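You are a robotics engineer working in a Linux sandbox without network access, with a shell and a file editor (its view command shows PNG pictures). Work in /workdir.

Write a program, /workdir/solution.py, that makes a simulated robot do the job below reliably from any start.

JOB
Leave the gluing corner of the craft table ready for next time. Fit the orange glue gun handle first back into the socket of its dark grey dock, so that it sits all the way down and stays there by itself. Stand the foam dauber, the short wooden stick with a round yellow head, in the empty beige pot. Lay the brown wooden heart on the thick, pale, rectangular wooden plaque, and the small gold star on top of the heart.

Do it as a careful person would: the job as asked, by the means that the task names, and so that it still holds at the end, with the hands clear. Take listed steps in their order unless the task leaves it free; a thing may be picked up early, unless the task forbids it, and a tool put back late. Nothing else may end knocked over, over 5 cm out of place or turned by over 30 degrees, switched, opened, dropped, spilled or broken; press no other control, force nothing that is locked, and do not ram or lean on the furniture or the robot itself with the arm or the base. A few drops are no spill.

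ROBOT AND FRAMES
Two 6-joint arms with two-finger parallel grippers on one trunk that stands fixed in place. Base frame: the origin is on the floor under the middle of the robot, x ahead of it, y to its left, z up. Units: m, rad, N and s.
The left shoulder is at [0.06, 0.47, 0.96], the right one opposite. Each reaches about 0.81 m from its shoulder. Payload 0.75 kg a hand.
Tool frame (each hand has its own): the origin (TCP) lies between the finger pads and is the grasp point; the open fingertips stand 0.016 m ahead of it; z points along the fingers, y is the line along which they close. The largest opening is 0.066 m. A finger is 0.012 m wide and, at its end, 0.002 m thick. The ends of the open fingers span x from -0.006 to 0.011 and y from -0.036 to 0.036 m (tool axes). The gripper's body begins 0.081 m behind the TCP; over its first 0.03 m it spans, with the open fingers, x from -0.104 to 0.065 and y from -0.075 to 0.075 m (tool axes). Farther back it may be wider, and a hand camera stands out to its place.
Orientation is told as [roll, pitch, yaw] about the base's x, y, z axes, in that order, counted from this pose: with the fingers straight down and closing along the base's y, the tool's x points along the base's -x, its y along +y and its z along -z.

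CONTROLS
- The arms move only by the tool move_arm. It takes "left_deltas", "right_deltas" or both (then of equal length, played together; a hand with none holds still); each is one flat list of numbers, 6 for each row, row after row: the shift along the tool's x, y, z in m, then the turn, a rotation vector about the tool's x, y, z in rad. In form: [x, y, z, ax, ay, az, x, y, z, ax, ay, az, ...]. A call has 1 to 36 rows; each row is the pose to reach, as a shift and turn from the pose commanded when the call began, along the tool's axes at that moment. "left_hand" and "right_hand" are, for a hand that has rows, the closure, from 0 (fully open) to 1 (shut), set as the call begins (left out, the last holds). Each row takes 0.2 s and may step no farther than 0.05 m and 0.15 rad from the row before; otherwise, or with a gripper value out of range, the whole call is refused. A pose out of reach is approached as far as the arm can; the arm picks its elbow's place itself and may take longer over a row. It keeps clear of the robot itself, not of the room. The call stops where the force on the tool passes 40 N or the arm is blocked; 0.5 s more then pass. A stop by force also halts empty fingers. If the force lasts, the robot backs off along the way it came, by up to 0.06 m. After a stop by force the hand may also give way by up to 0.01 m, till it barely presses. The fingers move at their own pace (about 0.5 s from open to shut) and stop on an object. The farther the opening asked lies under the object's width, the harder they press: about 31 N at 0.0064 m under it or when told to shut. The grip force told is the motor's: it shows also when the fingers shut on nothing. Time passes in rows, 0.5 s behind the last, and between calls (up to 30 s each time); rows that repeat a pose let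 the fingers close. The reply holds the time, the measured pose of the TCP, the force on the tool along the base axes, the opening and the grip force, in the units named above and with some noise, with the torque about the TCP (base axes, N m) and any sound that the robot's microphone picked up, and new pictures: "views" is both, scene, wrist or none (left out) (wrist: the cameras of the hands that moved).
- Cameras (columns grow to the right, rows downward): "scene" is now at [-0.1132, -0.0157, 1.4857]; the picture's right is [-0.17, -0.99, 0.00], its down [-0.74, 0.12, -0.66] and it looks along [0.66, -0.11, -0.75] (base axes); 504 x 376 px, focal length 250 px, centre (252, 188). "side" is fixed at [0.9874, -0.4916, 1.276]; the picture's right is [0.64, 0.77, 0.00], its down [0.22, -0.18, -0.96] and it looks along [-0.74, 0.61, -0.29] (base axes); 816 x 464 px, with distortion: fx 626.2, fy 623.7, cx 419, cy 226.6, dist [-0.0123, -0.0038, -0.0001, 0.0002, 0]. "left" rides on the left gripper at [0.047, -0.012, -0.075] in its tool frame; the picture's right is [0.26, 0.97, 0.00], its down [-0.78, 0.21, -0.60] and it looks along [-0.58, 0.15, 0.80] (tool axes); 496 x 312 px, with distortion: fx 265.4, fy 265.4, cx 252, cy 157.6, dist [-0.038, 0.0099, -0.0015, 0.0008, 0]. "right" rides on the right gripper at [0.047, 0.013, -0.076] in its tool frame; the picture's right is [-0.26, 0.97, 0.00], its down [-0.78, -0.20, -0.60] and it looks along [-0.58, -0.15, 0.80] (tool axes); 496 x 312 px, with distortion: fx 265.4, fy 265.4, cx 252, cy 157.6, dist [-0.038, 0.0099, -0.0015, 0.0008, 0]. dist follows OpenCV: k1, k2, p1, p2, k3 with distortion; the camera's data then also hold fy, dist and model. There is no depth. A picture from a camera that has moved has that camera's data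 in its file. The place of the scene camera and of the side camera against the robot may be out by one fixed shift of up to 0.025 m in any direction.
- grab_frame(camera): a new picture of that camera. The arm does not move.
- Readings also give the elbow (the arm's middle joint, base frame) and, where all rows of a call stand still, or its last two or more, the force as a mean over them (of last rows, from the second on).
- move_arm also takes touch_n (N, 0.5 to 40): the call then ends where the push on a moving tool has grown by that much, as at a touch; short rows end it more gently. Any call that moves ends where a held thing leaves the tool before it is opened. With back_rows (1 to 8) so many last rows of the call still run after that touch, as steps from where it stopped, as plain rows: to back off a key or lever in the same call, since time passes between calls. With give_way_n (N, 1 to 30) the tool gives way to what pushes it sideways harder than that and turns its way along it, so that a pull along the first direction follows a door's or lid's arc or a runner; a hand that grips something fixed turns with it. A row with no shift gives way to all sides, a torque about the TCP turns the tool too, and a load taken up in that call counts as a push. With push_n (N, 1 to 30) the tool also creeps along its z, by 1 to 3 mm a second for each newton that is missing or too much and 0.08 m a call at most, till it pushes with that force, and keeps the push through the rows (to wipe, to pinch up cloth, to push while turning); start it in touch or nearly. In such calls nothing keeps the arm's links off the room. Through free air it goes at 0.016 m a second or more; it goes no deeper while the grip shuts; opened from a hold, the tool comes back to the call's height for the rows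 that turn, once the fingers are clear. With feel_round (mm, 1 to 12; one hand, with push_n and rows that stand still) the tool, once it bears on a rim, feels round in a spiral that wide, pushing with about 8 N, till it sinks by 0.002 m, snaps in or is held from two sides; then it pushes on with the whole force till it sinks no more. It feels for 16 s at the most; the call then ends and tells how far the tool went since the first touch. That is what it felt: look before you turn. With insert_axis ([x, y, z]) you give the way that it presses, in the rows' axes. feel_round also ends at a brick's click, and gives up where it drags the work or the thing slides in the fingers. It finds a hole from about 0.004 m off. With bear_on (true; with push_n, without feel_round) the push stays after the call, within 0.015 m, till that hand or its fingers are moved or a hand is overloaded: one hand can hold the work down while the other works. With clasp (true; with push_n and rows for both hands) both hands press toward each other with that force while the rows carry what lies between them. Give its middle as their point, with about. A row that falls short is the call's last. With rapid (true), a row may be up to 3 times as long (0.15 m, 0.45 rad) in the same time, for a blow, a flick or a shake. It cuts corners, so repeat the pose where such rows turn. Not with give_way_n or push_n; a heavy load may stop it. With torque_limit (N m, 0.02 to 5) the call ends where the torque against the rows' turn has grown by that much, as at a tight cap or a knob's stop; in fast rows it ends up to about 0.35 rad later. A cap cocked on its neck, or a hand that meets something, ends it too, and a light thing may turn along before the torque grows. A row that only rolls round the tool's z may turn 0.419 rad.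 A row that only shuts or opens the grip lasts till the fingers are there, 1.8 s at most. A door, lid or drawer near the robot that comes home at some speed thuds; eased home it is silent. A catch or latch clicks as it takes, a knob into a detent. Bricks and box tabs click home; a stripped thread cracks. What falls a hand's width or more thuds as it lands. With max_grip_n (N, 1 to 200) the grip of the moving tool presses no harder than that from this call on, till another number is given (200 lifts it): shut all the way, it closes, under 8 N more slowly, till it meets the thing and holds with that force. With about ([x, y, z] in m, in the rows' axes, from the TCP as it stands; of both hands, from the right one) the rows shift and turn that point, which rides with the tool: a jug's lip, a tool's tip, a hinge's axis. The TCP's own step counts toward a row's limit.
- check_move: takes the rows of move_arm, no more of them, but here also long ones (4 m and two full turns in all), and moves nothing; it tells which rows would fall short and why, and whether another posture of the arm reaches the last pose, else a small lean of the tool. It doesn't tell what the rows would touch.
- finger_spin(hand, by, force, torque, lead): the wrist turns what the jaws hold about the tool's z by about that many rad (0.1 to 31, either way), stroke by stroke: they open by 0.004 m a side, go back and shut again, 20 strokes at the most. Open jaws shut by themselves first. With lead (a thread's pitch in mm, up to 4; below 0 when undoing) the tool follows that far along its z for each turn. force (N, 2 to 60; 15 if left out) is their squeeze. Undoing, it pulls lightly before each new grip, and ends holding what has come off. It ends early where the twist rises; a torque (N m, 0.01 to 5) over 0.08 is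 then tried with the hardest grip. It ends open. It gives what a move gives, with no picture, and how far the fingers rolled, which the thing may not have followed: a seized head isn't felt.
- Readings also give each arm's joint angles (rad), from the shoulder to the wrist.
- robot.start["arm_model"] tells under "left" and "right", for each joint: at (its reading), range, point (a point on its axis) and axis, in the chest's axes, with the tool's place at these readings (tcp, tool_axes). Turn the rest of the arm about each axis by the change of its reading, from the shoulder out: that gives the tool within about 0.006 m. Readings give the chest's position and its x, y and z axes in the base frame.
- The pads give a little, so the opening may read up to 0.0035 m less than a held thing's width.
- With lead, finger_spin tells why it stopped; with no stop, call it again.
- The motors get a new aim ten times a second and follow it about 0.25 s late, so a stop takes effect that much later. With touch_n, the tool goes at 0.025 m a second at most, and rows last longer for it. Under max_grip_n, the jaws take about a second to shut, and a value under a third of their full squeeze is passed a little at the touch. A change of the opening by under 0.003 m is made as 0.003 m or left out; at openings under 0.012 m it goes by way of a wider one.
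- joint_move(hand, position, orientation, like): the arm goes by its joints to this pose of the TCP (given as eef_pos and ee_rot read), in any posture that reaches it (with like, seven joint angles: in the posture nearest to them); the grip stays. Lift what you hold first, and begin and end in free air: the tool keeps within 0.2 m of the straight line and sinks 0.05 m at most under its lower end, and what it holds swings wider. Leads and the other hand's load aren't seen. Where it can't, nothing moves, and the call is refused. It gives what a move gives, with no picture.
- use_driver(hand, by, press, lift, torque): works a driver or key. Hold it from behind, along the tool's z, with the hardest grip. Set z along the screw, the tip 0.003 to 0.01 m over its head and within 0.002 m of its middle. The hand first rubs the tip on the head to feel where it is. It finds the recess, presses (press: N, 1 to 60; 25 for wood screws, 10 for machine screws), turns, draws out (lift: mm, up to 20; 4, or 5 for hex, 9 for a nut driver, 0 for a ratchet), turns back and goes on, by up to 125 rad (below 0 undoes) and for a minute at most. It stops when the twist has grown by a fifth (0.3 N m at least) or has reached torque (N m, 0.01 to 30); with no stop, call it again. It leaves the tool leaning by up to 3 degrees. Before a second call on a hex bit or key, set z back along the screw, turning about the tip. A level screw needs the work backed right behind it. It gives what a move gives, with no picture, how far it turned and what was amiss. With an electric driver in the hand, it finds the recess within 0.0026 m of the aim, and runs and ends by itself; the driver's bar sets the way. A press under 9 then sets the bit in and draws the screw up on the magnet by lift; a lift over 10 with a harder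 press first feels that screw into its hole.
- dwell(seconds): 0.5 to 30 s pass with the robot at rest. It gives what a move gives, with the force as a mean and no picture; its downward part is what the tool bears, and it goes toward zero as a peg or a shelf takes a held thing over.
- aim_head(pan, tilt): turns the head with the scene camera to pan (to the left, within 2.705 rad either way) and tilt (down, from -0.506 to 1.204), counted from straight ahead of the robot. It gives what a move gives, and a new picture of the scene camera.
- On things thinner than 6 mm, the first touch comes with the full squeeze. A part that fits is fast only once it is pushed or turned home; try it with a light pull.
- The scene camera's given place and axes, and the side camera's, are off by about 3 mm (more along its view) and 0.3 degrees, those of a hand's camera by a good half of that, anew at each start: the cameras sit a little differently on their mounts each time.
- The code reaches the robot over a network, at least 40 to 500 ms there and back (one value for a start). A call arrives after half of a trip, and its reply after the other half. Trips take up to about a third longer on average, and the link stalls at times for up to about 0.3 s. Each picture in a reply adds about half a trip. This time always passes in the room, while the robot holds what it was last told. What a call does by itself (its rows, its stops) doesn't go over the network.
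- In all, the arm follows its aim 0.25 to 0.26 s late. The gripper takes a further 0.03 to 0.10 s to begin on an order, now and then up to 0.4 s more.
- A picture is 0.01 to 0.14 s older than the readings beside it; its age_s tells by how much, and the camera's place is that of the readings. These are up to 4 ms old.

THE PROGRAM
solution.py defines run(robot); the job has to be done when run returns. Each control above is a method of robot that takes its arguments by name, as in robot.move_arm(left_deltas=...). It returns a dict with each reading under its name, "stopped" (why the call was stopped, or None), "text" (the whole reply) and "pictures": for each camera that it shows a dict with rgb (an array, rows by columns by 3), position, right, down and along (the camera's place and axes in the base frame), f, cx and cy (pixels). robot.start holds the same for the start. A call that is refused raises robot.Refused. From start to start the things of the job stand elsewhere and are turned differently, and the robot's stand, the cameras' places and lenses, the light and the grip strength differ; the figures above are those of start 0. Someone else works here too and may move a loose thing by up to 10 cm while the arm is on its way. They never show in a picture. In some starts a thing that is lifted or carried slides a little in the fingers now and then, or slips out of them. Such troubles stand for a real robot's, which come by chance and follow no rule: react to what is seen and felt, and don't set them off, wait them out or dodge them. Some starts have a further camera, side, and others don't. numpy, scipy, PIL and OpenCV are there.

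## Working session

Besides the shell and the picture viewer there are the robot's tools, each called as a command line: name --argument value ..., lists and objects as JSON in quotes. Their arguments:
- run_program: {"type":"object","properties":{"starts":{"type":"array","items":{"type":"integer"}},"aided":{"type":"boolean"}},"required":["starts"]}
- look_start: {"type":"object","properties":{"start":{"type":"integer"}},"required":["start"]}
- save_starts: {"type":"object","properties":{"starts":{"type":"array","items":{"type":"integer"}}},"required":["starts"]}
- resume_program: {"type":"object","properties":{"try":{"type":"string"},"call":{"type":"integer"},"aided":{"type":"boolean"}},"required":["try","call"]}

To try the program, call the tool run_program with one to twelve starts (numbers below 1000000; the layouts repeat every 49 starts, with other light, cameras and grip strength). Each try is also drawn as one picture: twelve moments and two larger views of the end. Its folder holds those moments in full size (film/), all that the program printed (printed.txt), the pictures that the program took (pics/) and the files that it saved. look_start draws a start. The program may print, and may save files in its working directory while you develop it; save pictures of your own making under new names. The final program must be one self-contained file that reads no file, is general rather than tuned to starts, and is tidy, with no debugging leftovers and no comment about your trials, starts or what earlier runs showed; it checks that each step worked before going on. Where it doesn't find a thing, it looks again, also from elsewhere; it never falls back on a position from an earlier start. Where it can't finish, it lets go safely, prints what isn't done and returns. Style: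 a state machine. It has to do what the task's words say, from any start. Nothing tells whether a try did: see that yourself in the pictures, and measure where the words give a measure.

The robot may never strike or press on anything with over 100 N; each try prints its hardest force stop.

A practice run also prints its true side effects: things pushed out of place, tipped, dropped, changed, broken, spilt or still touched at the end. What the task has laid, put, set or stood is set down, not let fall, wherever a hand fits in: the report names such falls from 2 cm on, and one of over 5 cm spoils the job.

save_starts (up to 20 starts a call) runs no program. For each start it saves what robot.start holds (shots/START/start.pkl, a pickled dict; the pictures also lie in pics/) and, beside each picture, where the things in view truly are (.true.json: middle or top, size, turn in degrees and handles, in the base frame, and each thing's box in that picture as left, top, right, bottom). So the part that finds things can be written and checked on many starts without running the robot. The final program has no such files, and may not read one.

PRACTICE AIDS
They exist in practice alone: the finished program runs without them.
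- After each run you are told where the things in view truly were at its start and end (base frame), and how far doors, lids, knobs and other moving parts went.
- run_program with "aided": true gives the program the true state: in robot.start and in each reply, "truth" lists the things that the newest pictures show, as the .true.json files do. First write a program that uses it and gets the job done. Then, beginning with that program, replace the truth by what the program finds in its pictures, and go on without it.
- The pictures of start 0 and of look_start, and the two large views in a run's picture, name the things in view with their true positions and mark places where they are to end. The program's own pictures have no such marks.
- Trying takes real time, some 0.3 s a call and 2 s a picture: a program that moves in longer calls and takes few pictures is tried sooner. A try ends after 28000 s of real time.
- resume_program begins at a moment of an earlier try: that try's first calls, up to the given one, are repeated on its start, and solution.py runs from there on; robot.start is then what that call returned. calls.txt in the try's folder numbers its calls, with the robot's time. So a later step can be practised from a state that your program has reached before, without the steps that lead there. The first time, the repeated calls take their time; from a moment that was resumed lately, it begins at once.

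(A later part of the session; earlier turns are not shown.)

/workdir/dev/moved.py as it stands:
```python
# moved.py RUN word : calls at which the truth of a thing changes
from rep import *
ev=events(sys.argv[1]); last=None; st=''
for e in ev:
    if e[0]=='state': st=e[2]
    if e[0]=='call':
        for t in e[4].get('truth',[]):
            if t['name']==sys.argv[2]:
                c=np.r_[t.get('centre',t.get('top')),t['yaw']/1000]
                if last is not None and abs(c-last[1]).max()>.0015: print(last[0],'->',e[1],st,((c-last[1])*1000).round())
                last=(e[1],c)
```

run_program --starts '[58,59,60,61,62,63,64,65,66,67,68,69]' --aided true

```text
start 58: the program ran to its end; ended at 413 s after 182 calls; force stops 0; side effects: none; picture: runs/025_start58/film.png
truly, at the start (base frame, m): glue gun middle [0.57, -0.054, 0.928], turned 180.0 degrees; glue dock top [0.62, 0.1, 0.876], turned -90.0 degrees; foam dauber middle [0.442, 0.032, 0.91], turned 107.0 degrees; stir stick pot middle [0.364, 0.178, 0.9], turned -32.0 degrees; wooden heart middle [0.354, -0.013, 0.865], turned 99.0 degrees; pine plaque middle [0.395, -0.153, 0.867], turned 7.0 degrees; star charm middle [0.515, -0.143, 0.862], turned 5.0 degrees; gold foil seal middle [0.36, 0.27, 0.874], turned 180.0 degrees; gold foil seal middle [0.42, 0.27, 0.874], turned 180.0 degrees; foil seal rack middle [0.42, 0.27, 0.867], turned 180.0 degrees; gold foil seal middle [0.48, 0.27, 0.874], turned 180.0 degrees; glue gun trigger middle [0.57, -0.028, 0.938], turned to -0.0 degrees (shut 0.0, open 15.0); glue gun dock power switch middle [0.56, 0.141, 0.879], slid to 0.0 (shut 0.0, open 0.012); glue gun dock middle [0.58, 0.1, 0.881], turned -90.0 degrees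; seal embosser lever middle [0.39, 0.515, 0.993], turned to -0.0 degrees (shut 0.0, open 55.0)
truly, at the end (base frame, m): glue gun middle [0.614, 0.098, 0.944], turned -91.0 degrees; glue dock top [0.62, 0.1, 0.876], turned -90.0 degrees; foam dauber middle [0.364, 0.178, 0.914], turned 96.0 degrees; stir stick pot middle [0.364, 0.178, 0.9], turned -32.0 degrees; wooden heart middle [0.399, -0.153, 0.879], turned 87.0 degrees; pine plaque middle [0.395, -0.153, 0.867], turned 7.0 degrees; star charm middle [0.397, -0.152, 0.886], turned 16.0 degrees; seal embosser lever middle [0.39, 0.515, 0.993], turned to -0.0 degrees (shut 0.0, open 55.0); seal embosser middle [0.39, 0.47, 0.888], turned 0.0 degrees; gold foil seal middle [0.36, 0.27, 0.874], turned 180.0 degrees; gold foil seal middle [0.42, 0.27, 0.874], turned 180.0 degrees; foil seal rack middle [0.42, 0.27, 0.867], turned 180.0 degrees; gold foil seal middle [0.48, 0.27, 0.874], turned 180.0 degrees
truly, parts that move: glue gun trigger turns from 0 (shut) to 15 (open) degrees: -0 at the start, -0 to -0 on the way, -0 at the end; glue gun dock power switch slides from 0 (shut) to 12 (open) mm: 0 at the start, 0 to 0 on the way, 0 at the end; seal embosser lever turns from 0 (shut) to 55 (open) degrees: -0 at the start, -0 to -0 on the way, -0 at the end; roller embosser crank turns from 0 (shut) to 360 (open) degrees: 0 at the start, 0 to 0 on the way, 0 at the end
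The gluing corner is ready.
calls 182 real 685s

start 59: the program ran to its end; ended at 411 s after 177 calls; force stops 0; side effects: none; picture: runs/025_start59/film.png
truly, at the start (base frame, m): glue gun middle [0.57, -0.054, 0.928], turned 180.0 degrees; glue dock top [0.62, 0.1, 0.876], turned -90.0 degrees; foam dauber middle [0.319, 0.089, 0.91], turned -32.0 degrees; stir stick pot middle [0.344, 0.185, 0.9], turned 86.0 degrees; wooden heart middle [0.425, 0.077, 0.865], turned -84.0 degrees; pine plaque middle [0.374, -0.139, 0.867], turned -61.0 degrees; star charm middle [0.467, -0.106, 0.862], turned 37.0 degrees; gold foil seal middle [0.36, 0.27, 0.874], turned 180.0 degrees; gold foil seal middle [0.42, 0.27, 0.874], turned 180.0 degrees; foil seal rack middle [0.42, 0.27, 0.867], turned 180.0 degrees; gold foil seal middle [0.48, 0.27, 0.874], turned 180.0 degrees; glue gun trigger middle [0.57, -0.028, 0.938], turned to -0.0 degrees (shut 0.0, open 15.0); glue gun dock power switch middle [0.56, 0.141, 0.879], slid to 0.0 (shut 0.0, open 0.012); glue gun dock middle [0.58, 0.1, 0.881], turned -90.0 degrees
truly, at the end (base frame, m): glue gun middle [0.615, 0.099, 0.944], turned -89.0 degrees; glue dock top [0.62, 0.1, 0.876], turned -90.0 degrees; foam dauber middle [0.344, 0.186, 0.914], turned -5.0 degrees; stir stick pot middle [0.344, 0.185, 0.9], turned 86.0 degrees; wooden heart middle [0.373, -0.135, 0.879], turned -123.0 degrees; pine plaque middle [0.374, -0.139, 0.867], turned -62.0 degrees; star charm middle [0.377, -0.137, 0.886], turned 27.0 degrees; seal embosser lever middle [0.39, 0.515, 0.993], turned to -0.0 degrees (shut 0.0, open 55.0); seal embosser middle [0.39, 0.47, 0.888], turned 0.0 degrees;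 gold foil seal middle [0.36, 0.27, 0.874], turned 180.0 degrees; gold foil seal middle [0.42, 0.27, 0.874], turned 180.0 degrees; foil seal rack middle [0.42, 0.27, 0.867], turned 180.0 degrees; gold foil seal middle [0.48, 0.27, 0.874], turned 180.0 degrees
truly, parts that move: glue gun trigger turns from 0 (shut) to 15 (open) degrees: -0 at the start, -0 to -0 on the way, -0 at the end; glue gun dock power switch slides from 0 (shut) to 12 (open) mm: 0 at the start, 0 to 0 on the way, 0 at the end; seal embosser lever turns from 0 (shut) to 55 (open) degrees: -0 at the start, -0 to -0 on the way, -0 at the end; roller embosser crank turns from 0 (shut) to 360 (open) degrees: 0 at the start, 0 to 0 on the way, 0 at the end
The gluing corner is ready.
calls 177 real 684s

start 60: the program ran to its end; ended at 650 s after 253 calls; force stops 0; side effects: none; picture: runs/025_start60/film.png
truly, at the start (base frame, m): glue gun middle [0.57, -0.053, 0.928], turned -180.0 degrees; glue dock top [0.62, 0.1, 0.876], turned -90.0 degrees; foam dauber middle [0.35, 0.096, 0.91], turned -156.0 degrees; stir stick pot middle [0.389, 0.179, 0.9], turned -25.0 degrees; wooden heart middle [0.5, -0.06, 0.865], turned -87.0 degrees; pine plaque middle [0.38, -0.145, 0.867], turned 78.0 degrees; star charm middle [0.585, -0.182, 0.862], turned -31.0 degrees; gold foil seal middle [0.36, 0.27, 0.874], turned -180.0 degrees; gold foil seal middle [0.42, 0.27, 0.874], turned -180.0 degrees; foil seal rack middle [0.42, 0.27, 0.867], turned -180.0 degrees; gold foil seal middle [0.48, 0.27, 0.874], turned -180.0 degrees; glue gun trigger middle [0.57, -0.027, 0.938], turned to -0.0 degrees (shut 0.0, open 15.0); glue gun dock power switch middle [0.56, 0.141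, 0.879], slid to 0.0 (shut 0.0, open 0.012); glue gun dock middle [0.58, 0.1, 0.881], turned -90.0 degrees
truly, at the end (base frame, m): glue gun middle [0.616, 0.101, 0.944], turned -90.0 degrees; glue dock top [0.62, 0.1, 0.876], turned -90.0 degrees; foam dauber middle [0.39, 0.178, 0.914], turned -163.0 degrees; stir stick pot middle [0.389, 0.179, 0.9], turned -25.0 degrees; wooden heart middle [0.387, -0.145, 0.879], turned -92.0 degrees; pine plaque middle [0.38, -0.145, 0.867], turned 78.0 degrees; star charm middle [0.39, -0.144, 0.886], turned -3.0 degrees; seal embosser lever middle [0.39, 0.515, 0.993], turned to -0.0 degrees (shut 0.0, open 55.0); seal embosser middle [0.39, 0.47, 0.888], turned 0.0 degrees; gold foil seal middle [0.36, 0.27, 0.874], turned -180.0 degrees; gold foil seal middle [0.42, 0.27, 0.874], turned -180.0 degrees; foil seal rack middle [0.42, 0.27, 0.867], turned -180.0 degrees; gold foil seal middle [0.48, 0.27, 0.874], turned -180.0 degrees
truly, parts that move: glue gun trigger turns from 0 (shut) to 15 (open) degrees: -0 at the start, -0 to -0 on the way, -0 at the end; glue gun dock power switch slides from 0 (shut) to 12 (open) mm: 0 at the start, 0 to 0 on the way, 0 at the end; seal embosser lever turns from 0 (shut) to 55 (open) degrees: -0 at the start, -0 to -0 on the way, -0 at the end; roller embosser crank turns from 0 (shut) to 360 (open) degrees: 0 at the start, 0 to 0 on the way, 0 at the end
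GRIP: the right arm was stopped: stopped in row 11 (right hand): the held thing left the tool; the commanded pose is now the measured one
LOWER: the right arm would be overstretched
The gluing corner is ready.
calls 253 real 1105s

start 61: the program ran to its end; ended at 391 s after 152 calls; force stops 0; side effects: none; picture: runs/025_start61/film.png
truly, at the start (base frame, m): glue gun middle [0.507, -0.229, 0.928], turned 135.0 degrees; glue dock top [0.651, -0.156, 0.876], turned -135.0 degrees; foam dauber middle [0.536, -0.014, 0.91], turned 135.0 degrees; stir stick pot middle [0.53, 0.091, 0.9], turned -27.0 degrees; wooden heart middle [0.431, -0.039, 0.865], turned -22.0 degrees; pine plaque middle [0.308, -0.14, 0.867], turned -126.0 degrees; star charm middle [0.415, -0.216, 0.862], turned -170.0 degrees; glue gun trigger middle [0.525, -0.21, 0.938], turned to -0.0 degrees (shut 0.0, open 15.0); gold foil seal middle [0.587, 0.148, 0.874], turned 135.0 degrees; glue gun dock middle [0.622, -0.127, 0.881], turned -135.0 degrees; glue gun dock power switch middle [0.637, -0.084, 0.879], slid to 0.0 (shut 0.0, open 0.012); gold foil seal middle [0.629, 0.106, 0.874], turned 135.0 degrees; foil seal rack middle [0.629, 0.106, 0.867], turned 135.0 degrees
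truly, at the end (base frame, m): glue gun middle [0.647, -0.149, 0.944], turned -135.0 degrees; glue dock top [0.651, -0.156, 0.876], turned -135.0 degrees; foam dauber middle [0.532, 0.09, 0.914], turned 170.0 degrees; stir stick pot middle [0.53, 0.091, 0.9], turned -27.0 degrees; wooden heart middle [0.307, -0.138, 0.879], turned -15.0 degrees; pine plaque middle [0.309, -0.14, 0.867], turned -126.0 degrees; star charm middle [0.305, -0.137, 0.886], turned -130.0 degrees
truly, parts that move: glue gun trigger turns from 0 (shut) to 15 (open) degrees: -0 at the start, -0 to -0 on the way, -0 at the end; glue gun dock power switch slides from 0 (shut) to 12 (open) mm: 0 at the start, 0 to 0 on the way, 0 at the end; seal embosser lever turns from 0 (shut) to 55 (open) degrees: -0 at the start, -0 to -0 on the way, -0 at the end; roller embosser crank turns from 0 (shut) to 360 (open) degrees: 0 at the start, 0 to 0 on the way, 0 at the end
The gluing corner is ready.
calls 152 real 646s

start 62: the program ran to its end; ended at 380 s after 175 calls; force stops 0; side effects: none; picture: runs/025_start62/film.png
truly, at the start (base frame, m): glue gun middle [0.507, -0.229, 0.928], turned 135.0 degrees; glue dock top [0.651, -0.156, 0.876], turned -135.0 degrees; foam dauber middle [0.504, -0.042, 0.91], turned 27.0 degrees; stir stick pot middle [0.513, 0.077, 0.9], turned 170.0 degrees; wooden heart middle [0.414, 0.006, 0.865], turned -86.0 degrees; pine plaque middle [0.325, -0.137, 0.867], turned 35.0 degrees; star charm middle [0.433, -0.194, 0.862], turned 140.0 degrees; glue gun trigger middle [0.525, -0.21, 0.938], turned to -0.0 degrees (shut 0.0, open 15.0); glue gun dock middle [0.622, -0.127, 0.881], turned -135.0 degrees; glue gun dock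 power switch middle [0.637, -0.084, 0.879], slid to 0.0 (shut 0.0, open 0.012); seal embosser lever middle [0.782, 0.301, 0.993], turned to -0.0 degrees (shut 0.0, open 55.0); gold foil seal middle [0.587, 0.148, 0.874], turned 135.0 degrees
truly, at the end (base frame, m): glue gun middle [0.648, -0.15, 0.944], turned -134.0 degrees; glue dock top [0.651, -0.156, 0.876], turned -135.0 degrees; foam dauber middle [0.514, 0.076, 0.914], turned 52.0 degrees; stir stick pot middle [0.513, 0.077, 0.9], turned 170.0 degrees; wooden heart middle [0.323, -0.138, 0.879], turned -85.0 degrees; pine plaque middle [0.322, -0.138, 0.867], turned 35.0 degrees; star charm middle [0.325, -0.137, 0.886], turned 159.0 degrees
truly, parts that move: glue gun trigger turns from 0 (shut) to 15 (open) degrees: -0 at the start, -0 to -0 on the way, -0 at the end; glue gun dock power switch slides from 0 (shut) to 12 (open) mm: 0 at the start, 0 to 0 on the way, 0 at the end; seal embosser lever turns from 0 (shut) to 55 (open) degrees: -0 at the start, -0 to -0 on the way, -0 at the end
The gluing corner is ready.
calls 175 real 648s

start 63: the program ran to its end; ended at 511 s after 205 calls; force stops 0; side effects: none; picture: runs/025_start63/film.png
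truly, at the start (base frame, m): glue gun middle [0.57, -0.054, 0.928], turned 180.0 degrees; glue dock top [0.62, 0.1, 0.876], turned -90.0 degrees; foam dauber middle [0.44, 0.179, 0.91], turned 142.0 degrees; stir stick pot middle [0.337, 0.159, 0.9], turned -159.0 degrees; wooden heart middle [0.386, 0.012, 0.865], turned -78.0 degrees; pine plaque middle [0.344, -0.113, 0.867], turned 10.0 degrees; star charm middle [0.633, -0.16, 0.862], turned 68.0 degrees; gold foil seal middle [0.36, 0.27, 0.874], turned 180.0 degrees; gold foil seal middle [0.42, 0.27, 0.874], turned 180.0 degrees; foil seal rack middle [0.42, 0.27, 0.867], turned 180.0 degrees; gold foil seal middle [0.48, 0.27, 0.874], turned 180.0 degrees; glue gun dock power switch middle [0.56, 0.141, 0.879], slid to 0.0 (shut 0.0, open 0.012); seal embosser lever middle [0.39, 0.515, 0.993], turned to -0.0 degrees (shut 0.0, open 55.0); glue gun dock middle [0.58, 0.1, 0.881], turned -90.0 degrees; glue gun trigger middle [0.57, -0.028, 0.938], turned to -0.0 degrees (shut 0.0, open 15.0); seal embosser middle [0.39, 0.47, 0.888], turned 0.0 degrees
truly, at the end (base frame, m): glue gun middle [0.614, 0.101, 0.944], turned -90.0 degrees; glue dock top [0.62, 0.1, 0.876], turned -90.0 degrees; foam dauber middle [0.338, 0.158, 0.914], turned 144.0 degrees; stir stick pot middle [0.337, 0.159, 0.9], turned -159.0 degrees; wooden heart middle [0.347, -0.11, 0.879], turned -81.0 degrees; pine plaque middle [0.347, -0.114, 0.867], turned 9.0 degrees; star charm middle [0.349, -0.109, 0.886], turned 70.0 degrees; seal embosser lever middle [0.39, 0.515, 0.993], turned to -0.0 degrees (shut 0.0, open 55.0); seal embosser middle [0.39, 0.47, 0.888], turned 0.0 degrees; gold foil seal middle [0.36, 0.27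, 0.874], turned 180.0 degrees; gold foil seal middle [0.42, 0.27, 0.874], turned 180.0 degrees; foil seal rack middle [0.42, 0.27, 0.867], turned 180.0 degrees; gold foil seal middle [0.48, 0.27, 0.874], turned 180.0 degrees
truly, parts that move: glue gun dock power switch slides from 0 (shut) to 12 (open) mm: 0 at the start, 0 to 0 on the way, 0 at the end; seal embosser lever turns from 0 (shut) to 55 (open) degrees: -0 at the start, -0 to -0 on the way, -0 at the end; glue gun trigger turns from 0 (shut) to 15 (open) degrees: -0 at the start, -0 to -0 on the way, -0 at the end; roller embosser crank turns from 0 (shut) to 360 (open) degrees: 0 at the start, 0 to 0 on the way, 0 at the end
GRIP: the left arm was stopped: stopped in row 10 (left hand): the held thing left the tool; the commanded pose is now the measured one
The gluing corner is ready.
calls 205 real 867s

start 64: the program ran to its end; ended at 420 s after 182 calls; force stops 0; side effects: none; picture: runs/025_start64/film.png
truly, at the start (base frame, m): glue gun middle [0.57, -0.054, 0.928], turned 180.0 degrees; glue dock top [0.62, 0.1, 0.876], turned -90.0 degrees; foam dauber middle [0.318, 0.138, 0.91], turned 4.0 degrees; stir stick pot middle [0.383, 0.148, 0.9], turned 1.0 degrees; wooden heart middle [0.346, 0.053, 0.865], turned -20.0 degrees; pine plaque middle [0.405, -0.125, 0.867], turned -51.0 degrees; star charm middle [0.515, -0.052, 0.862], turned -51.0 degrees; gold foil seal middle [0.36, 0.27, 0.874], turned 180.0 degrees; gold foil seal middle [0.42, 0.27, 0.874], turned 180.0 degrees; foil seal rack middle [0.42, 0.27, 0.867], turned 180.0 degrees; gold foil seal middle [0.48, 0.27, 0.874], turned 180.0 degrees; glue gun dock power switch middle [0.56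, 0.141, 0.879], slid to 0.0 (shut 0.0, open 0.012); seal embosser lever middle [0.39, 0.515, 0.993], turned to -0.0 degrees (shut 0.0, open 55.0); glue gun trigger middle [0.57, -0.028, 0.938], turned to -0.0 degrees (shut 0.0, open 15.0); glue gun dock middle [0.58, 0.1, 0.881], turned -90.0 degrees; seal embosser middle [0.39, 0.47, 0.888], turned 0.0 degrees
truly, at the end (base frame, m): glue gun middle [0.616, 0.099, 0.944], turned -90.0 degrees; glue dock top [0.62, 0.1, 0.876], turned -90.0 degrees; foam dauber middle [0.383, 0.147, 0.914], turned 3.0 degrees; stir stick pot middle [0.383, 0.148, 0.9], turned 1.0 degrees; wooden heart middle [0.406, -0.125, 0.879], turned -30.0 degrees; pine plaque middle [0.405, -0.125, 0.867], turned -51.0 degrees; star charm middle [0.408, -0.122, 0.886], turned -41.0 degrees; seal embosser lever middle [0.39, 0.515, 0.993], turned to -0.0 degrees (shut 0.0, open 55.0); seal embosser middle [0.39, 0.47, 0.888], turned 0.0 degrees; gold foil seal middle [0.36, 0.27, 0.874], turned 180.0 degrees; gold foil seal middle [0.42, 0.27, 0.874], turned 180.0 degrees; foil seal rack middle [0.42, 0.27, 0.867], turned 180.0 degrees; gold foil seal middle [0.48, 0.27, 0.874], turned 180.0 degrees
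truly, parts that move: glue gun dock power switch slides from 0 (shut) to 12 (open) mm: 0 at the start, 0 to 0 on the way, 0 at the end; seal embosser lever turns from 0 (shut) to 55 (open) degrees: -0 at the start, -0 to -0 on the way, -0 at the end; glue gun trigger turns from 0 (shut) to 15 (open) degrees: -0 at the start, -0 to -0 on the way, -0 at the end; roller embosser crank turns from 0 (shut) to 360 (open) degrees: 0 at the start, 0 to 0 on the way, 0 at the end
The gluing corner is ready.
calls 182 real 683s

start 65: the program ran to its end; ended at 446 s after 192 calls; force stops 0; side effects: none; picture: runs/025_start65/film.png
truly, at the start (base frame, m): glue gun middle [0.57, -0.054, 0.928], turned 180.0 degrees; glue dock top [0.62, 0.1, 0.876], turned -90.0 degrees; foam dauber middle [0.471, 0.0, 0.91], turned -114.0 degrees; stir stick pot middle [0.367, 0.129, 0.9], turned -130.0 degrees; wooden heart middle [0.374, 0.023, 0.865], turned -177.0 degrees; pine plaque middle [0.416, -0.154, 0.867], turned 99.0 degrees; star charm middle [0.489, -0.096, 0.862], turned -24.0 degrees; gold foil seal middle [0.36, 0.27, 0.874], turned 180.0 degrees; gold foil seal middle [0.42, 0.27, 0.874], turned 180.0 degrees; foil seal rack middle [0.42, 0.27, 0.867], turned 180.0 degrees; gold foil seal middle [0.48, 0.27, 0.874], turned 180.0 degrees; glue gun dock power switch middle [0.56, 0.141, 0.879], slid to 0.0 (shut 0.0, open 0.012); glue gun trigger middle [0.57, -0.028, 0.938], turned to -0.0 degrees (shut 0.0, open 15.0); glue gun dock middle [0.58, 0.1, 0.881], turned -90.0 degrees; seal embosser lever middle [0.39, 0.515, 0.993], turned to -0.0 degrees (shut 0.0, open 55.0)
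truly, at the end (base frame, m): glue gun middle [0.614, 0.1, 0.944], turned -90.0 degrees; glue dock top [0.62, 0.1, 0.876], turned -90.0 degrees; foam dauber middle [0.367, 0.13, 0.914], turned -81.0 degrees; stir stick pot middle [0.367, 0.129, 0.9], turned -130.0 degrees; wooden heart middle [0.42, -0.156, 0.879], turned -172.0 degrees; pine plaque middle [0.416, -0.154, 0.867], turned 99.0 degrees; star charm middle [0.421, -0.157, 0.886], turned -24.0 degrees; seal embosser lever middle [0.39, 0.515, 0.993], turned to -0.0 degrees (shut 0.0, open 55.0); seal embosser middle [0.39, 0.47, 0.888], turned 0.0 degrees; gold foil seal middle [0.36, 0.27, 0.874], turned 180.0 degrees; gold foil seal middle [0.42, 0.27, 0.874], turned 180.0 degrees; foil seal rack middle [0.42, 0.27, 0.867], turned 180.0 degrees; gold foil seal middle [0.48, 0.27, 0.874], turned 180.0 degrees
truly, parts that move: glue gun dock power switch slides from 0 (shut) to 12 (open) mm: 0 at the start, 0 to 0 on the way, 0 at the end; glue gun trigger turns from 0 (shut) to 15 (open) degrees: -0 at the start, -0 to -0 on the way, -0 at the end; seal embosser lever turns from 0 (shut) to 55 (open) degrees: -0 at the start, -0 to -0 on the way, -0 at the end; roller embosser crank turns from 0 (shut) to 360 (open) degrees: 0 at the start, 0 to 0 on the way, 0 at the end
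CARRY: the right arm was stopped: stopped in row 7 (right hand): the held thing left the tool; the commanded pose is now the measured one
The gluing corner is ready.
calls 192 real 731s

start 66: the program ran to its end; ended at 409 s after 187 calls; force stops 0; side effects: none; picture: runs/025_start66/film.png
truly, at the start (base frame, m): glue gun middle [0.57, -0.004, 0.928], turned 180.0 degrees; glue dock top [0.62, 0.15, 0.876], turned -90.0 degrees; foam dauber middle [0.317, 0.208, 0.91], turned -169.0 degrees; stir stick pot middle [0.396, 0.174, 0.9], turned -89.0 degrees; wooden heart middle [0.396, 0.055, 0.865], turned 9.0 degrees; pine plaque middle [0.396, -0.11, 0.867], turned -91.0 degrees; star charm middle [0.478, -0.055, 0.862], turned -80.0 degrees; gold foil seal middle [0.36, 0.32, 0.874], turned 180.0 degrees; gold foil seal middle [0.42, 0.32, 0.874], turned 180.0 degrees; foil seal rack middle [0.42, 0.32, 0.867], turned 180.0 degrees; glue gun trigger middle [0.57, 0.022, 0.938], turned to -0.0 degrees (shut 0.0, open 15.0); gold foil seal middle [0.48, 0.32, 0.874], turned 180.0 degrees; glue gun dock power switch middle [0.56, 0.191, 0.879], slid to 0.0 (shut 0.0, open 0.012); glue gun dock middle [0.58, 0.15, 0.881], turned -90.0 degrees
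truly, at the end (base frame, m): glue gun middle [0.613, 0.149, 0.944], turned -91.0 degrees; glue dock top [0.62, 0.15, 0.876], turned -90.0 degrees; foam dauber middle [0.396, 0.173, 0.914], turned -166.0 degrees; stir stick pot middle [0.396, 0.174, 0.9], turned -89.0 degrees; wooden heart middle [0.397, -0.107, 0.879], turned 18.0 degrees; pine plaque middle [0.396, -0.11, 0.867], turned -91.0 degrees; star charm middle [0.399, -0.106, 0.886], turned -77.0 degrees; seal embosser lever middle [0.39, 0.565, 0.993], turned to -0.0 degrees (shut 0.0, open 55.0); seal embosser middle [0.39, 0.52, 0.888], turned 0.0 degrees; gold foil seal middle [0.36, 0.32, 0.874], turned 180.0 degrees; gold foil seal middle [0.42, 0.32, 0.874], turned 180.0 degrees; foil seal rack middle [0.42, 0.32, 0.867], turned 180.0 degrees; gold foil seal middle [0.48, 0.32, 0.874], turned 180.0 degrees
truly, parts that move: glue gun trigger turns from 0 (shut) to 15 (open) degrees: -0 at the start, -0 to -0 on the way, -0 at the end; glue gun dock power switch slides from 0 (shut) to 12 (open) mm: 0 at the start, 0 to 0 on the way, 0 at the end; seal embosser lever turns from 0 (shut) to 55 (open) degrees: -0 at the start, -0 to -0 on the way, -0 at the end; roller embosser crank turns from 0 (shut) to 360 (open) degrees: 0 at the start, 0 to 0 on the way, 0 at the end
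LOWER: the gun has caught on the rim
The gluing corner is ready.
calls 187 real 695s

start 67: the program ran to its end; ended at 369 s after 154 calls; force stops 0; side effects: none; picture: runs/025_start67/film.png
truly, at the start (base frame, m): glue gun middle [0.57, 0.047, 0.928], turned -180.0 degrees; glue dock top [0.62, 0.2, 0.876], turned -90.0 degrees; foam dauber middle [0.362, 0.19, 0.91], turned 51.0 degrees; stir stick pot middle [0.391, 0.264, 0.9], turned -13.0 degrees; wooden heart middle [0.379, 0.104, 0.865], turned -79.0 degrees; pine plaque middle [0.377, -0.018, 0.867], turned -74.0 degrees; star charm middle [0.476, -0.033, 0.862], turned 94.0 degrees; gold foil seal middle [0.36, 0.37, 0.874], turned -180.0 degrees; gold foil seal middle [0.42, 0.37, 0.874], turned -180.0 degrees; foil seal rack middle [0.42, 0.37, 0.867], turned -180.0 degrees; glue gun trigger middle [0.57, 0.073, 0.938], turned to -0.0 degrees (shut 0.0, open 15.0); gold foil seal middle [0.48, 0.37, 0.874], turned -180.0 degrees; glue gun dock power switch middle [0.56, 0.241, 0.879], slid to 0.0 (shut 0.0, open 0.012); glue gun dock middle [0.58, 0.2, 0.881], turned -90.0 degrees; greeting card middle [0.637, 0.335, 0.874], turned -180.0 degrees; seal embosser lever middle [0.39, 0.615, 0.993], turned to -0.0 degrees (shut 0.0, open 55.0)
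truly, at the end (base frame, m): glue gun middle [0.615, 0.201, 0.944], turned -90.0 degrees; glue dock top [0.62, 0.2, 0.876], turned -90.0 degrees; foam dauber middle [0.392, 0.264, 0.914], turned 52.0 degrees; stir stick pot middle [0.391, 0.264, 0.9], turned -13.0 degrees; wooden heart middle [0.378, -0.019, 0.879], turned -94.0 degrees; pine plaque middle [0.377, -0.018, 0.867], turned -74.0 degrees; star charm middle [0.381, -0.018, 0.886], turned 98.0 degrees; seal embosser lever middle [0.39, 0.615, 0.993], turned to -0.0 degrees (shut 0.0, open 55.0); gold foil seal middle [0.36, 0.37, 0.874], turned -180.0 degrees; seal embosser middle [0.39, 0.57, 0.888], turned 0.0 degrees; gold foil seal middle [0.42, 0.37, 0.874], turned -180.0 degrees; foil seal rack middle [0.42, 0.37, 0.867], turned -180.0 degrees; gold foil seal middle [0.48, 0.37, 0.874], turned -180.0 degrees
truly, parts that move: glue gun trigger turns from 0 (shut) to 15 (open) degrees: -0 at the start, -0 to -0 on the way, -0 at the end; glue gun dock power switch slides from 0 (shut) to 12 (open) mm: 0 at the start, 0 to 0 on the way, 0 at the end; seal embosser lever turns from 0 (shut) to 55 (open) degrees: -0 at the start, -0 to -0 on the way, -0 at the end; roller embosser crank turns from 0 (shut) to 360 (open) degrees: 0 at the start, 0 to 0 on the way, 0 at the end
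The gluing corner is ready.
calls 154 real 598s

start 68: the program ran to its end; ended at 443 s after 187 calls; force stops 0; side effects: none; picture: runs/025_start68/film.png
truly, at the start (base frame, m): glue gun middle [0.57, -0.053, 0.928], turned -180.0 degrees; glue dock top [0.62, 0.1, 0.876], turned -90.0 degrees; foam dauber middle [0.374, 0.109, 0.91], turned 95.0 degrees; stir stick pot middle [0.405, 0.191, 0.9], turned 101.0 degrees; wooden heart middle [0.347, 0.023, 0.865], turned 154.0 degrees; pine plaque middle [0.397, -0.12, 0.867], turned 47.0 degrees; star charm middle [0.528, -0.182, 0.862], turned -90.0 degrees; gold foil seal middle [0.36, 0.27, 0.874], turned -180.0 degrees; gold foil seal middle [0.42, 0.27, 0.874], turned -180.0 degrees; foil seal rack middle [0.42, 0.27, 0.867], turned -180.0 degrees; gold foil seal middle [0.48, 0.27, 0.874], turned -180.0 degrees; glue gun dock power switch middle [0.56, 0.141, 0.879], slid to 0.0 (shut 0.0, open 0.012); glue gun trigger middle [0.57, -0.027, 0.938], turned to -0.0 degrees (shut 0.0, open 15.0); seal embosser lever middle [0.39, 0.515, 0.993], turned to -0.0 degrees (shut 0.0, open 55.0); glue gun dock middle [0.58, 0.1, 0.881], turned -90.0 degrees; seal embosser middle [0.39, 0.47, 0.888], turned 0.0 degrees
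truly, at the end (base frame, m): glue gun middle [0.614, 0.101, 0.944], turned -89.0 degrees; glue dock top [0.62, 0.1, 0.876], turned -90.0 degrees; foam dauber middle [0.405, 0.191, 0.914], turned 107.0 degrees; stir stick pot middle [0.405, 0.191, 0.9], turned 102.0 degrees; wooden heart middle [0.396, -0.12, 0.879], turned 136.0 degrees; pine plaque middle [0.397, -0.12, 0.867], turned 46.0 degrees; star charm middle [0.396, -0.121, 0.886], turned -78.0 degrees; seal embosser lever middle [0.39, 0.515, 0.993], turned to -0.0 degrees (shut 0.0, open 55.0); seal embosser middle [0.39, 0.47, 0.888], turned 0.0 degrees; gold foil seal middle [0.36, 0.27, 0.874], turned -180.0 degrees; gold foil seal middle [0.42, 0.27, 0.874], turned -180.0 degrees; foil seal rack middle [0.42, 0.27, 0.867], turned -180.0 degrees; gold foil seal middle [0.48, 0.27, 0.874], turned -180.0 degrees
truly, parts that move: glue gun dock power switch slides from 0 (shut) to 12 (open) mm: 0 at the start, 0 to 0 on the way, 0 at the end; glue gun trigger turns from 0 (shut) to 15 (open) degrees: -0 at the start, -0 to -0 on the way, -0 at the end; seal embosser lever turns from 0 (shut) to 55 (open) degrees: -0 at the start, -0 to -0 on the way, -0 at the end; roller embosser crank turns from 0 (shut) to 360 (open) degrees: 0 at the start, 0 to 0 on the way, 0 at the end
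GRIP: the right arm was stopped: stopped in row 11 (right hand): the held thing left the tool; the commanded pose is now the measured one
The gluing corner is ready.
calls 187 real 734s

start 69: the program ran to its end; ended at 1119 s after 330 calls; force stops 0; side effects: glue dock was pushed out of place; picture: runs/025_start69/film.png
truly, at the start (base frame, m): glue gun middle [0.57, -0.104, 0.928], turned 180.0 degrees; glue dock top [0.62, 0.05, 0.876], turned -90.0 degrees; foam dauber middle [0.438, 0.134, 0.91], turned 1.0 degrees; stir stick pot middle [0.34, 0.119, 0.9], turned 20.0 degrees; wooden heart middle [0.35, -0.045, 0.865], turned 172.0 degrees; pine plaque middle [0.401, -0.197, 0.867], turned -32.0 degrees; star charm middle [0.501, -0.211, 0.862], turned -72.0 degrees; gold foil seal middle [0.36, 0.22, 0.874], turned 180.0 degrees; gold foil seal middle [0.42, 0.22, 0.874], turned 180.0 degrees; foil seal rack middle [0.42, 0.22, 0.867], turned 180.0 degrees; gold foil seal middle [0.48, 0.22, 0.874], turned 180.0 degrees; glue gun dock power switch middle [0.56, 0.091, 0.879], slid to 0.0 (shut 0.0, open 0.012); glue gun trigger middle [0.57, -0.078, 0.938], turned to -0.0 degrees (shut 0.0, open 15.0); glue gun dock middle [0.58, 0.05, 0.881], turned -90.0 degrees; seal embosser lever middle [0.39, 0.465, 0.993], turned to -0.0 degrees (shut 0.0, open 55.0); seal embosser middle [0.39, 0.42, 0.888], turned 0.0 degrees
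truly, at the end (base frame, m): glue gun middle [0.538, -0.149, 0.878], turned 164.0 degrees; glue dock top [0.684, 0.069, 0.876], turned -73.0 degrees; foam dauber middle [0.339, 0.12, 0.914], turned -22.0 degrees; stir stick pot middle [0.339, 0.12, 0.9], turned 19.0 degrees; wooden heart middle [0.401, -0.197, 0.879], turned 148.0 degrees; pine plaque middle [0.401, -0.197, 0.867], turned -32.0 degrees; star charm middle [0.4, -0.2, 0.886], turned -63.0 degrees; seal embosser lever middle [0.39, 0.465, 0.993], turned to -0.0 degrees (shut 0.0, open 55.0); seal embosser middle [0.39, 0.42, 0.888], turned 0.0 degrees; gold foil seal middle [0.36, 0.22, 0.874], turned 180.0 degrees; gold foil seal middle [0.42, 0.22, 0.874], turned 180.0 degrees; foil seal rack middle [0.42, 0.22, 0.867], turned 180.0 degrees
truly, parts that move: glue gun dock power switch slides from 0 (shut) to 12 (open) mm: 0 at the start, 0 to 0 on the way, 0 at the end; glue gun trigger turns from 0 (shut) to 15 (open) degrees: -0 at the start, -0 to -0 on the way, -0 at the end; seal embosser lever turns from 0 (shut) to 55 (open) degrees: -0 at the start, -0 to -0 on the way, -0 at the end; roller embosser crank turns from 0 (shut) to 360 (open) degrees: 0 at the start, 0 to 0 on the way, 0 at the end; roller embosser roller turns from 0 (shut) to 360 (open) degrees: -0 at the start, -0 to -0 on the way, -0 at the end
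CARRY: the left arm was stopped: stopped in row 5 (left hand): the held thing left the tool; the commanded pose is now the measured one
Not done: the glue gun in its dock.
calls 330 real 1906s
```

```bash
cd /workdir/dev; export PYTHONPATH=.:$PYTHONPATH; python moved.py 025_start69 'glue dock'; echo; python moved.py 025_start69 'glue gun' | head -60; cd ..; grep -nE "^[A-Z]|leg|push" runs/025_start69/log.txt | cut -c1-190 | head -70
```

```text
73 -> 74 CARRY [56. 16.  0. 14.]
77 -> 78 LOWER [8. 3. 0. 3.]

21 -> 22 GRIP [-2. -1. 26.  0.]
22 -> 23 CARRY [-136.    8.   16. -305.]
26 -> 27 LOWER [  0.  -5. -28.  -1.]
29 -> 30 LOWER [ 2.  1. -4. -1.]
32 -> 33 LOWER [-1.  1. -9.  0.]
51 -> 52 GRIP [-1.  0. 26.  0.]
52 -> 53 CARRY [-30. 138. -76.  55.]
70 -> 71 GRIP [2. 1. 0. 1.]
71 -> 72 GRIP [  1.  -5.  18. 179.]
72 -> 73 CARRY [ 33. -79.  27. -62.]
73 -> 74 CARRY [ 56. -36. -18. -51.]
77 -> 78 LOWER [ 14. -13. -10.  -1.]
78 -> 79 LOWER [  3.  -6.  -9. -39.]
79 -> 80 LOWER [-2.  6.  4. -2.]
80 -> 81 LOWER [ 0.  1.  1. -3.]
81 -> 82 LOWER [ 0.  0.  1. -6.]
82 -> 83 LOWER [   3.    1.   -5. -124.]
84 -> 85 LOWER [ -1.   0.  -1. 357.]
85 -> 86 LOWER [ 0. -2. -5. -2.]
86 -> 87 LOWER [   2.    2.   -1. -346.]
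87 -> 88 RELEASE [ 2.  5. -1. 10.]
106 -> 107 PUSH [-28.  21.   0. 309.]
119 -> 120 PUSH [-32.   3.   0.   0.]
130 -> 131 PUSH [  1. -10.   0.   5.]
147 -> 148 PUSH [ 1. -5.  0.  1.]
168 -> 169 PUSH [  8. -13.   0.   1.]
178 -> 179 PUSH [ 12. -16.   0.   0.]
188 -> 189 PUSH [  5. -10.   0.  -1.]
198 -> 199 PUSH [ 30. -23.   0.   0.]
208 -> 209 PUSH [  7. -16.   0.  10.]
218 -> 219 PUSH [-19.  21.   0.   0.]
228 -> 229 PUSH [ 39. -15.   0.  -1.]
1:SURVEY (0s) 
11:PLAN (63s) 
12:SEARCH (63s) 
15:PLAN (72s) 
16:  leg gun right relay to [ 440. -105.  860.] z-axis [0. 0. 1.] tilt 46 at [ 21.    1.4 121.8] roll -24 q [0.51, 0.6, 1.15, 0.61, 0.79, -1.51]
17:REACH (74s) gun
26:GRIP (99s) gun
29:CARRY (107s) gun
31:LOWER (114s) gun
46:RELEASE (158s) gun
52:PLAN (175s) gun
53:  leg gun left  tilt 70 at [ 32.9   0.  116.5] roll 0 q [-1.15, 0.6, 1.42, 1.67, 0.5, 1.26]
54:REACH (175s) gun
64:GRIP (216s) gun
67:CARRY (225s) gun
70:PRINT CARRY: the left arm was stopped: stopped in row 5 (left hand): the held thing left the tool; the commanded pose is now the measured one
71:RECOVER (228s) gun
74:PLAN (237s) gun
75:SEARCH (237s) gun
80:PLAN (297s) gun
81:  leg gun right relay to [443.8 -88.1 875. ] z-axis [ 1.  -0.3  0. ] tilt 32 at [-1.   6.7 44.6] roll -0 q [0.78, 0.81, 0.99, 0.55, 1.13, -1.29]
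82:REACH (309s) gun
93:GRIP (371s) gun
96:CARRY (380s) gun
98:LOWER (399s) gun
114:RELEASE (487s) gun
120:PLAN (518s) gun
121:SEARCH (518s) gun
127:PLAN (545s) gun
128:  push right [[ 567.8  152.1 -809. ]
130:PUSH (547s) gun
141:PLAN (600s) gun
142:SEARCH (600s) gun
147:PLAN (646s) gun
148:  push right [[ 567.8  152.1 -809. ]
150:PUSH (648s) gun
159:PLAN (688s) gun
160:SEARCH (688s) gun
163:PLAN (694s) gun
164:  push right [[ 203.4  352.2 -913.5]
166:PUSH (696s) gun
176:PLAN (742s) gun
177:SEARCH (742s) gun
184:PLAN (822s) gun
185:  push right [[ 352.2  203.4 -913.5]
187:PUSH (824s) gun
198:PLAN (879s) gun
199:SEARCH (879s) gun
211:PLAN (1039s) gun
212:  push right [[ 147.   147.  -978.1]
214:PUSH (1040s) gun
223:PLAN (1086s) gun
224:SEARCH (1086s) gun
227:PLAN (1105s) gun
228:  push right [[ 406.7   -0.  -913.5]
230:PUSH (1107s) gun
239:PLAN (1168s) gun
240:SEARCH (1168s) gun
243:PLAN (1186s) gun
244:  push right [[ 352.2  203.4 -913.5]
246:PUSH (1189s) gun
255:PLAN (1256s) gun
256:SEARCH (1256s) gun
259:PLAN (1274s) gun
260:  push right [[ 147.   147.  -978.1]
262:PUSH (1276s) gun
271:PLAN (1338s) gun
272:SEARCH (1338s) gun
275:PLAN (1350s) gun
276:  push right [[ 406.7    0.  -913.5]
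```

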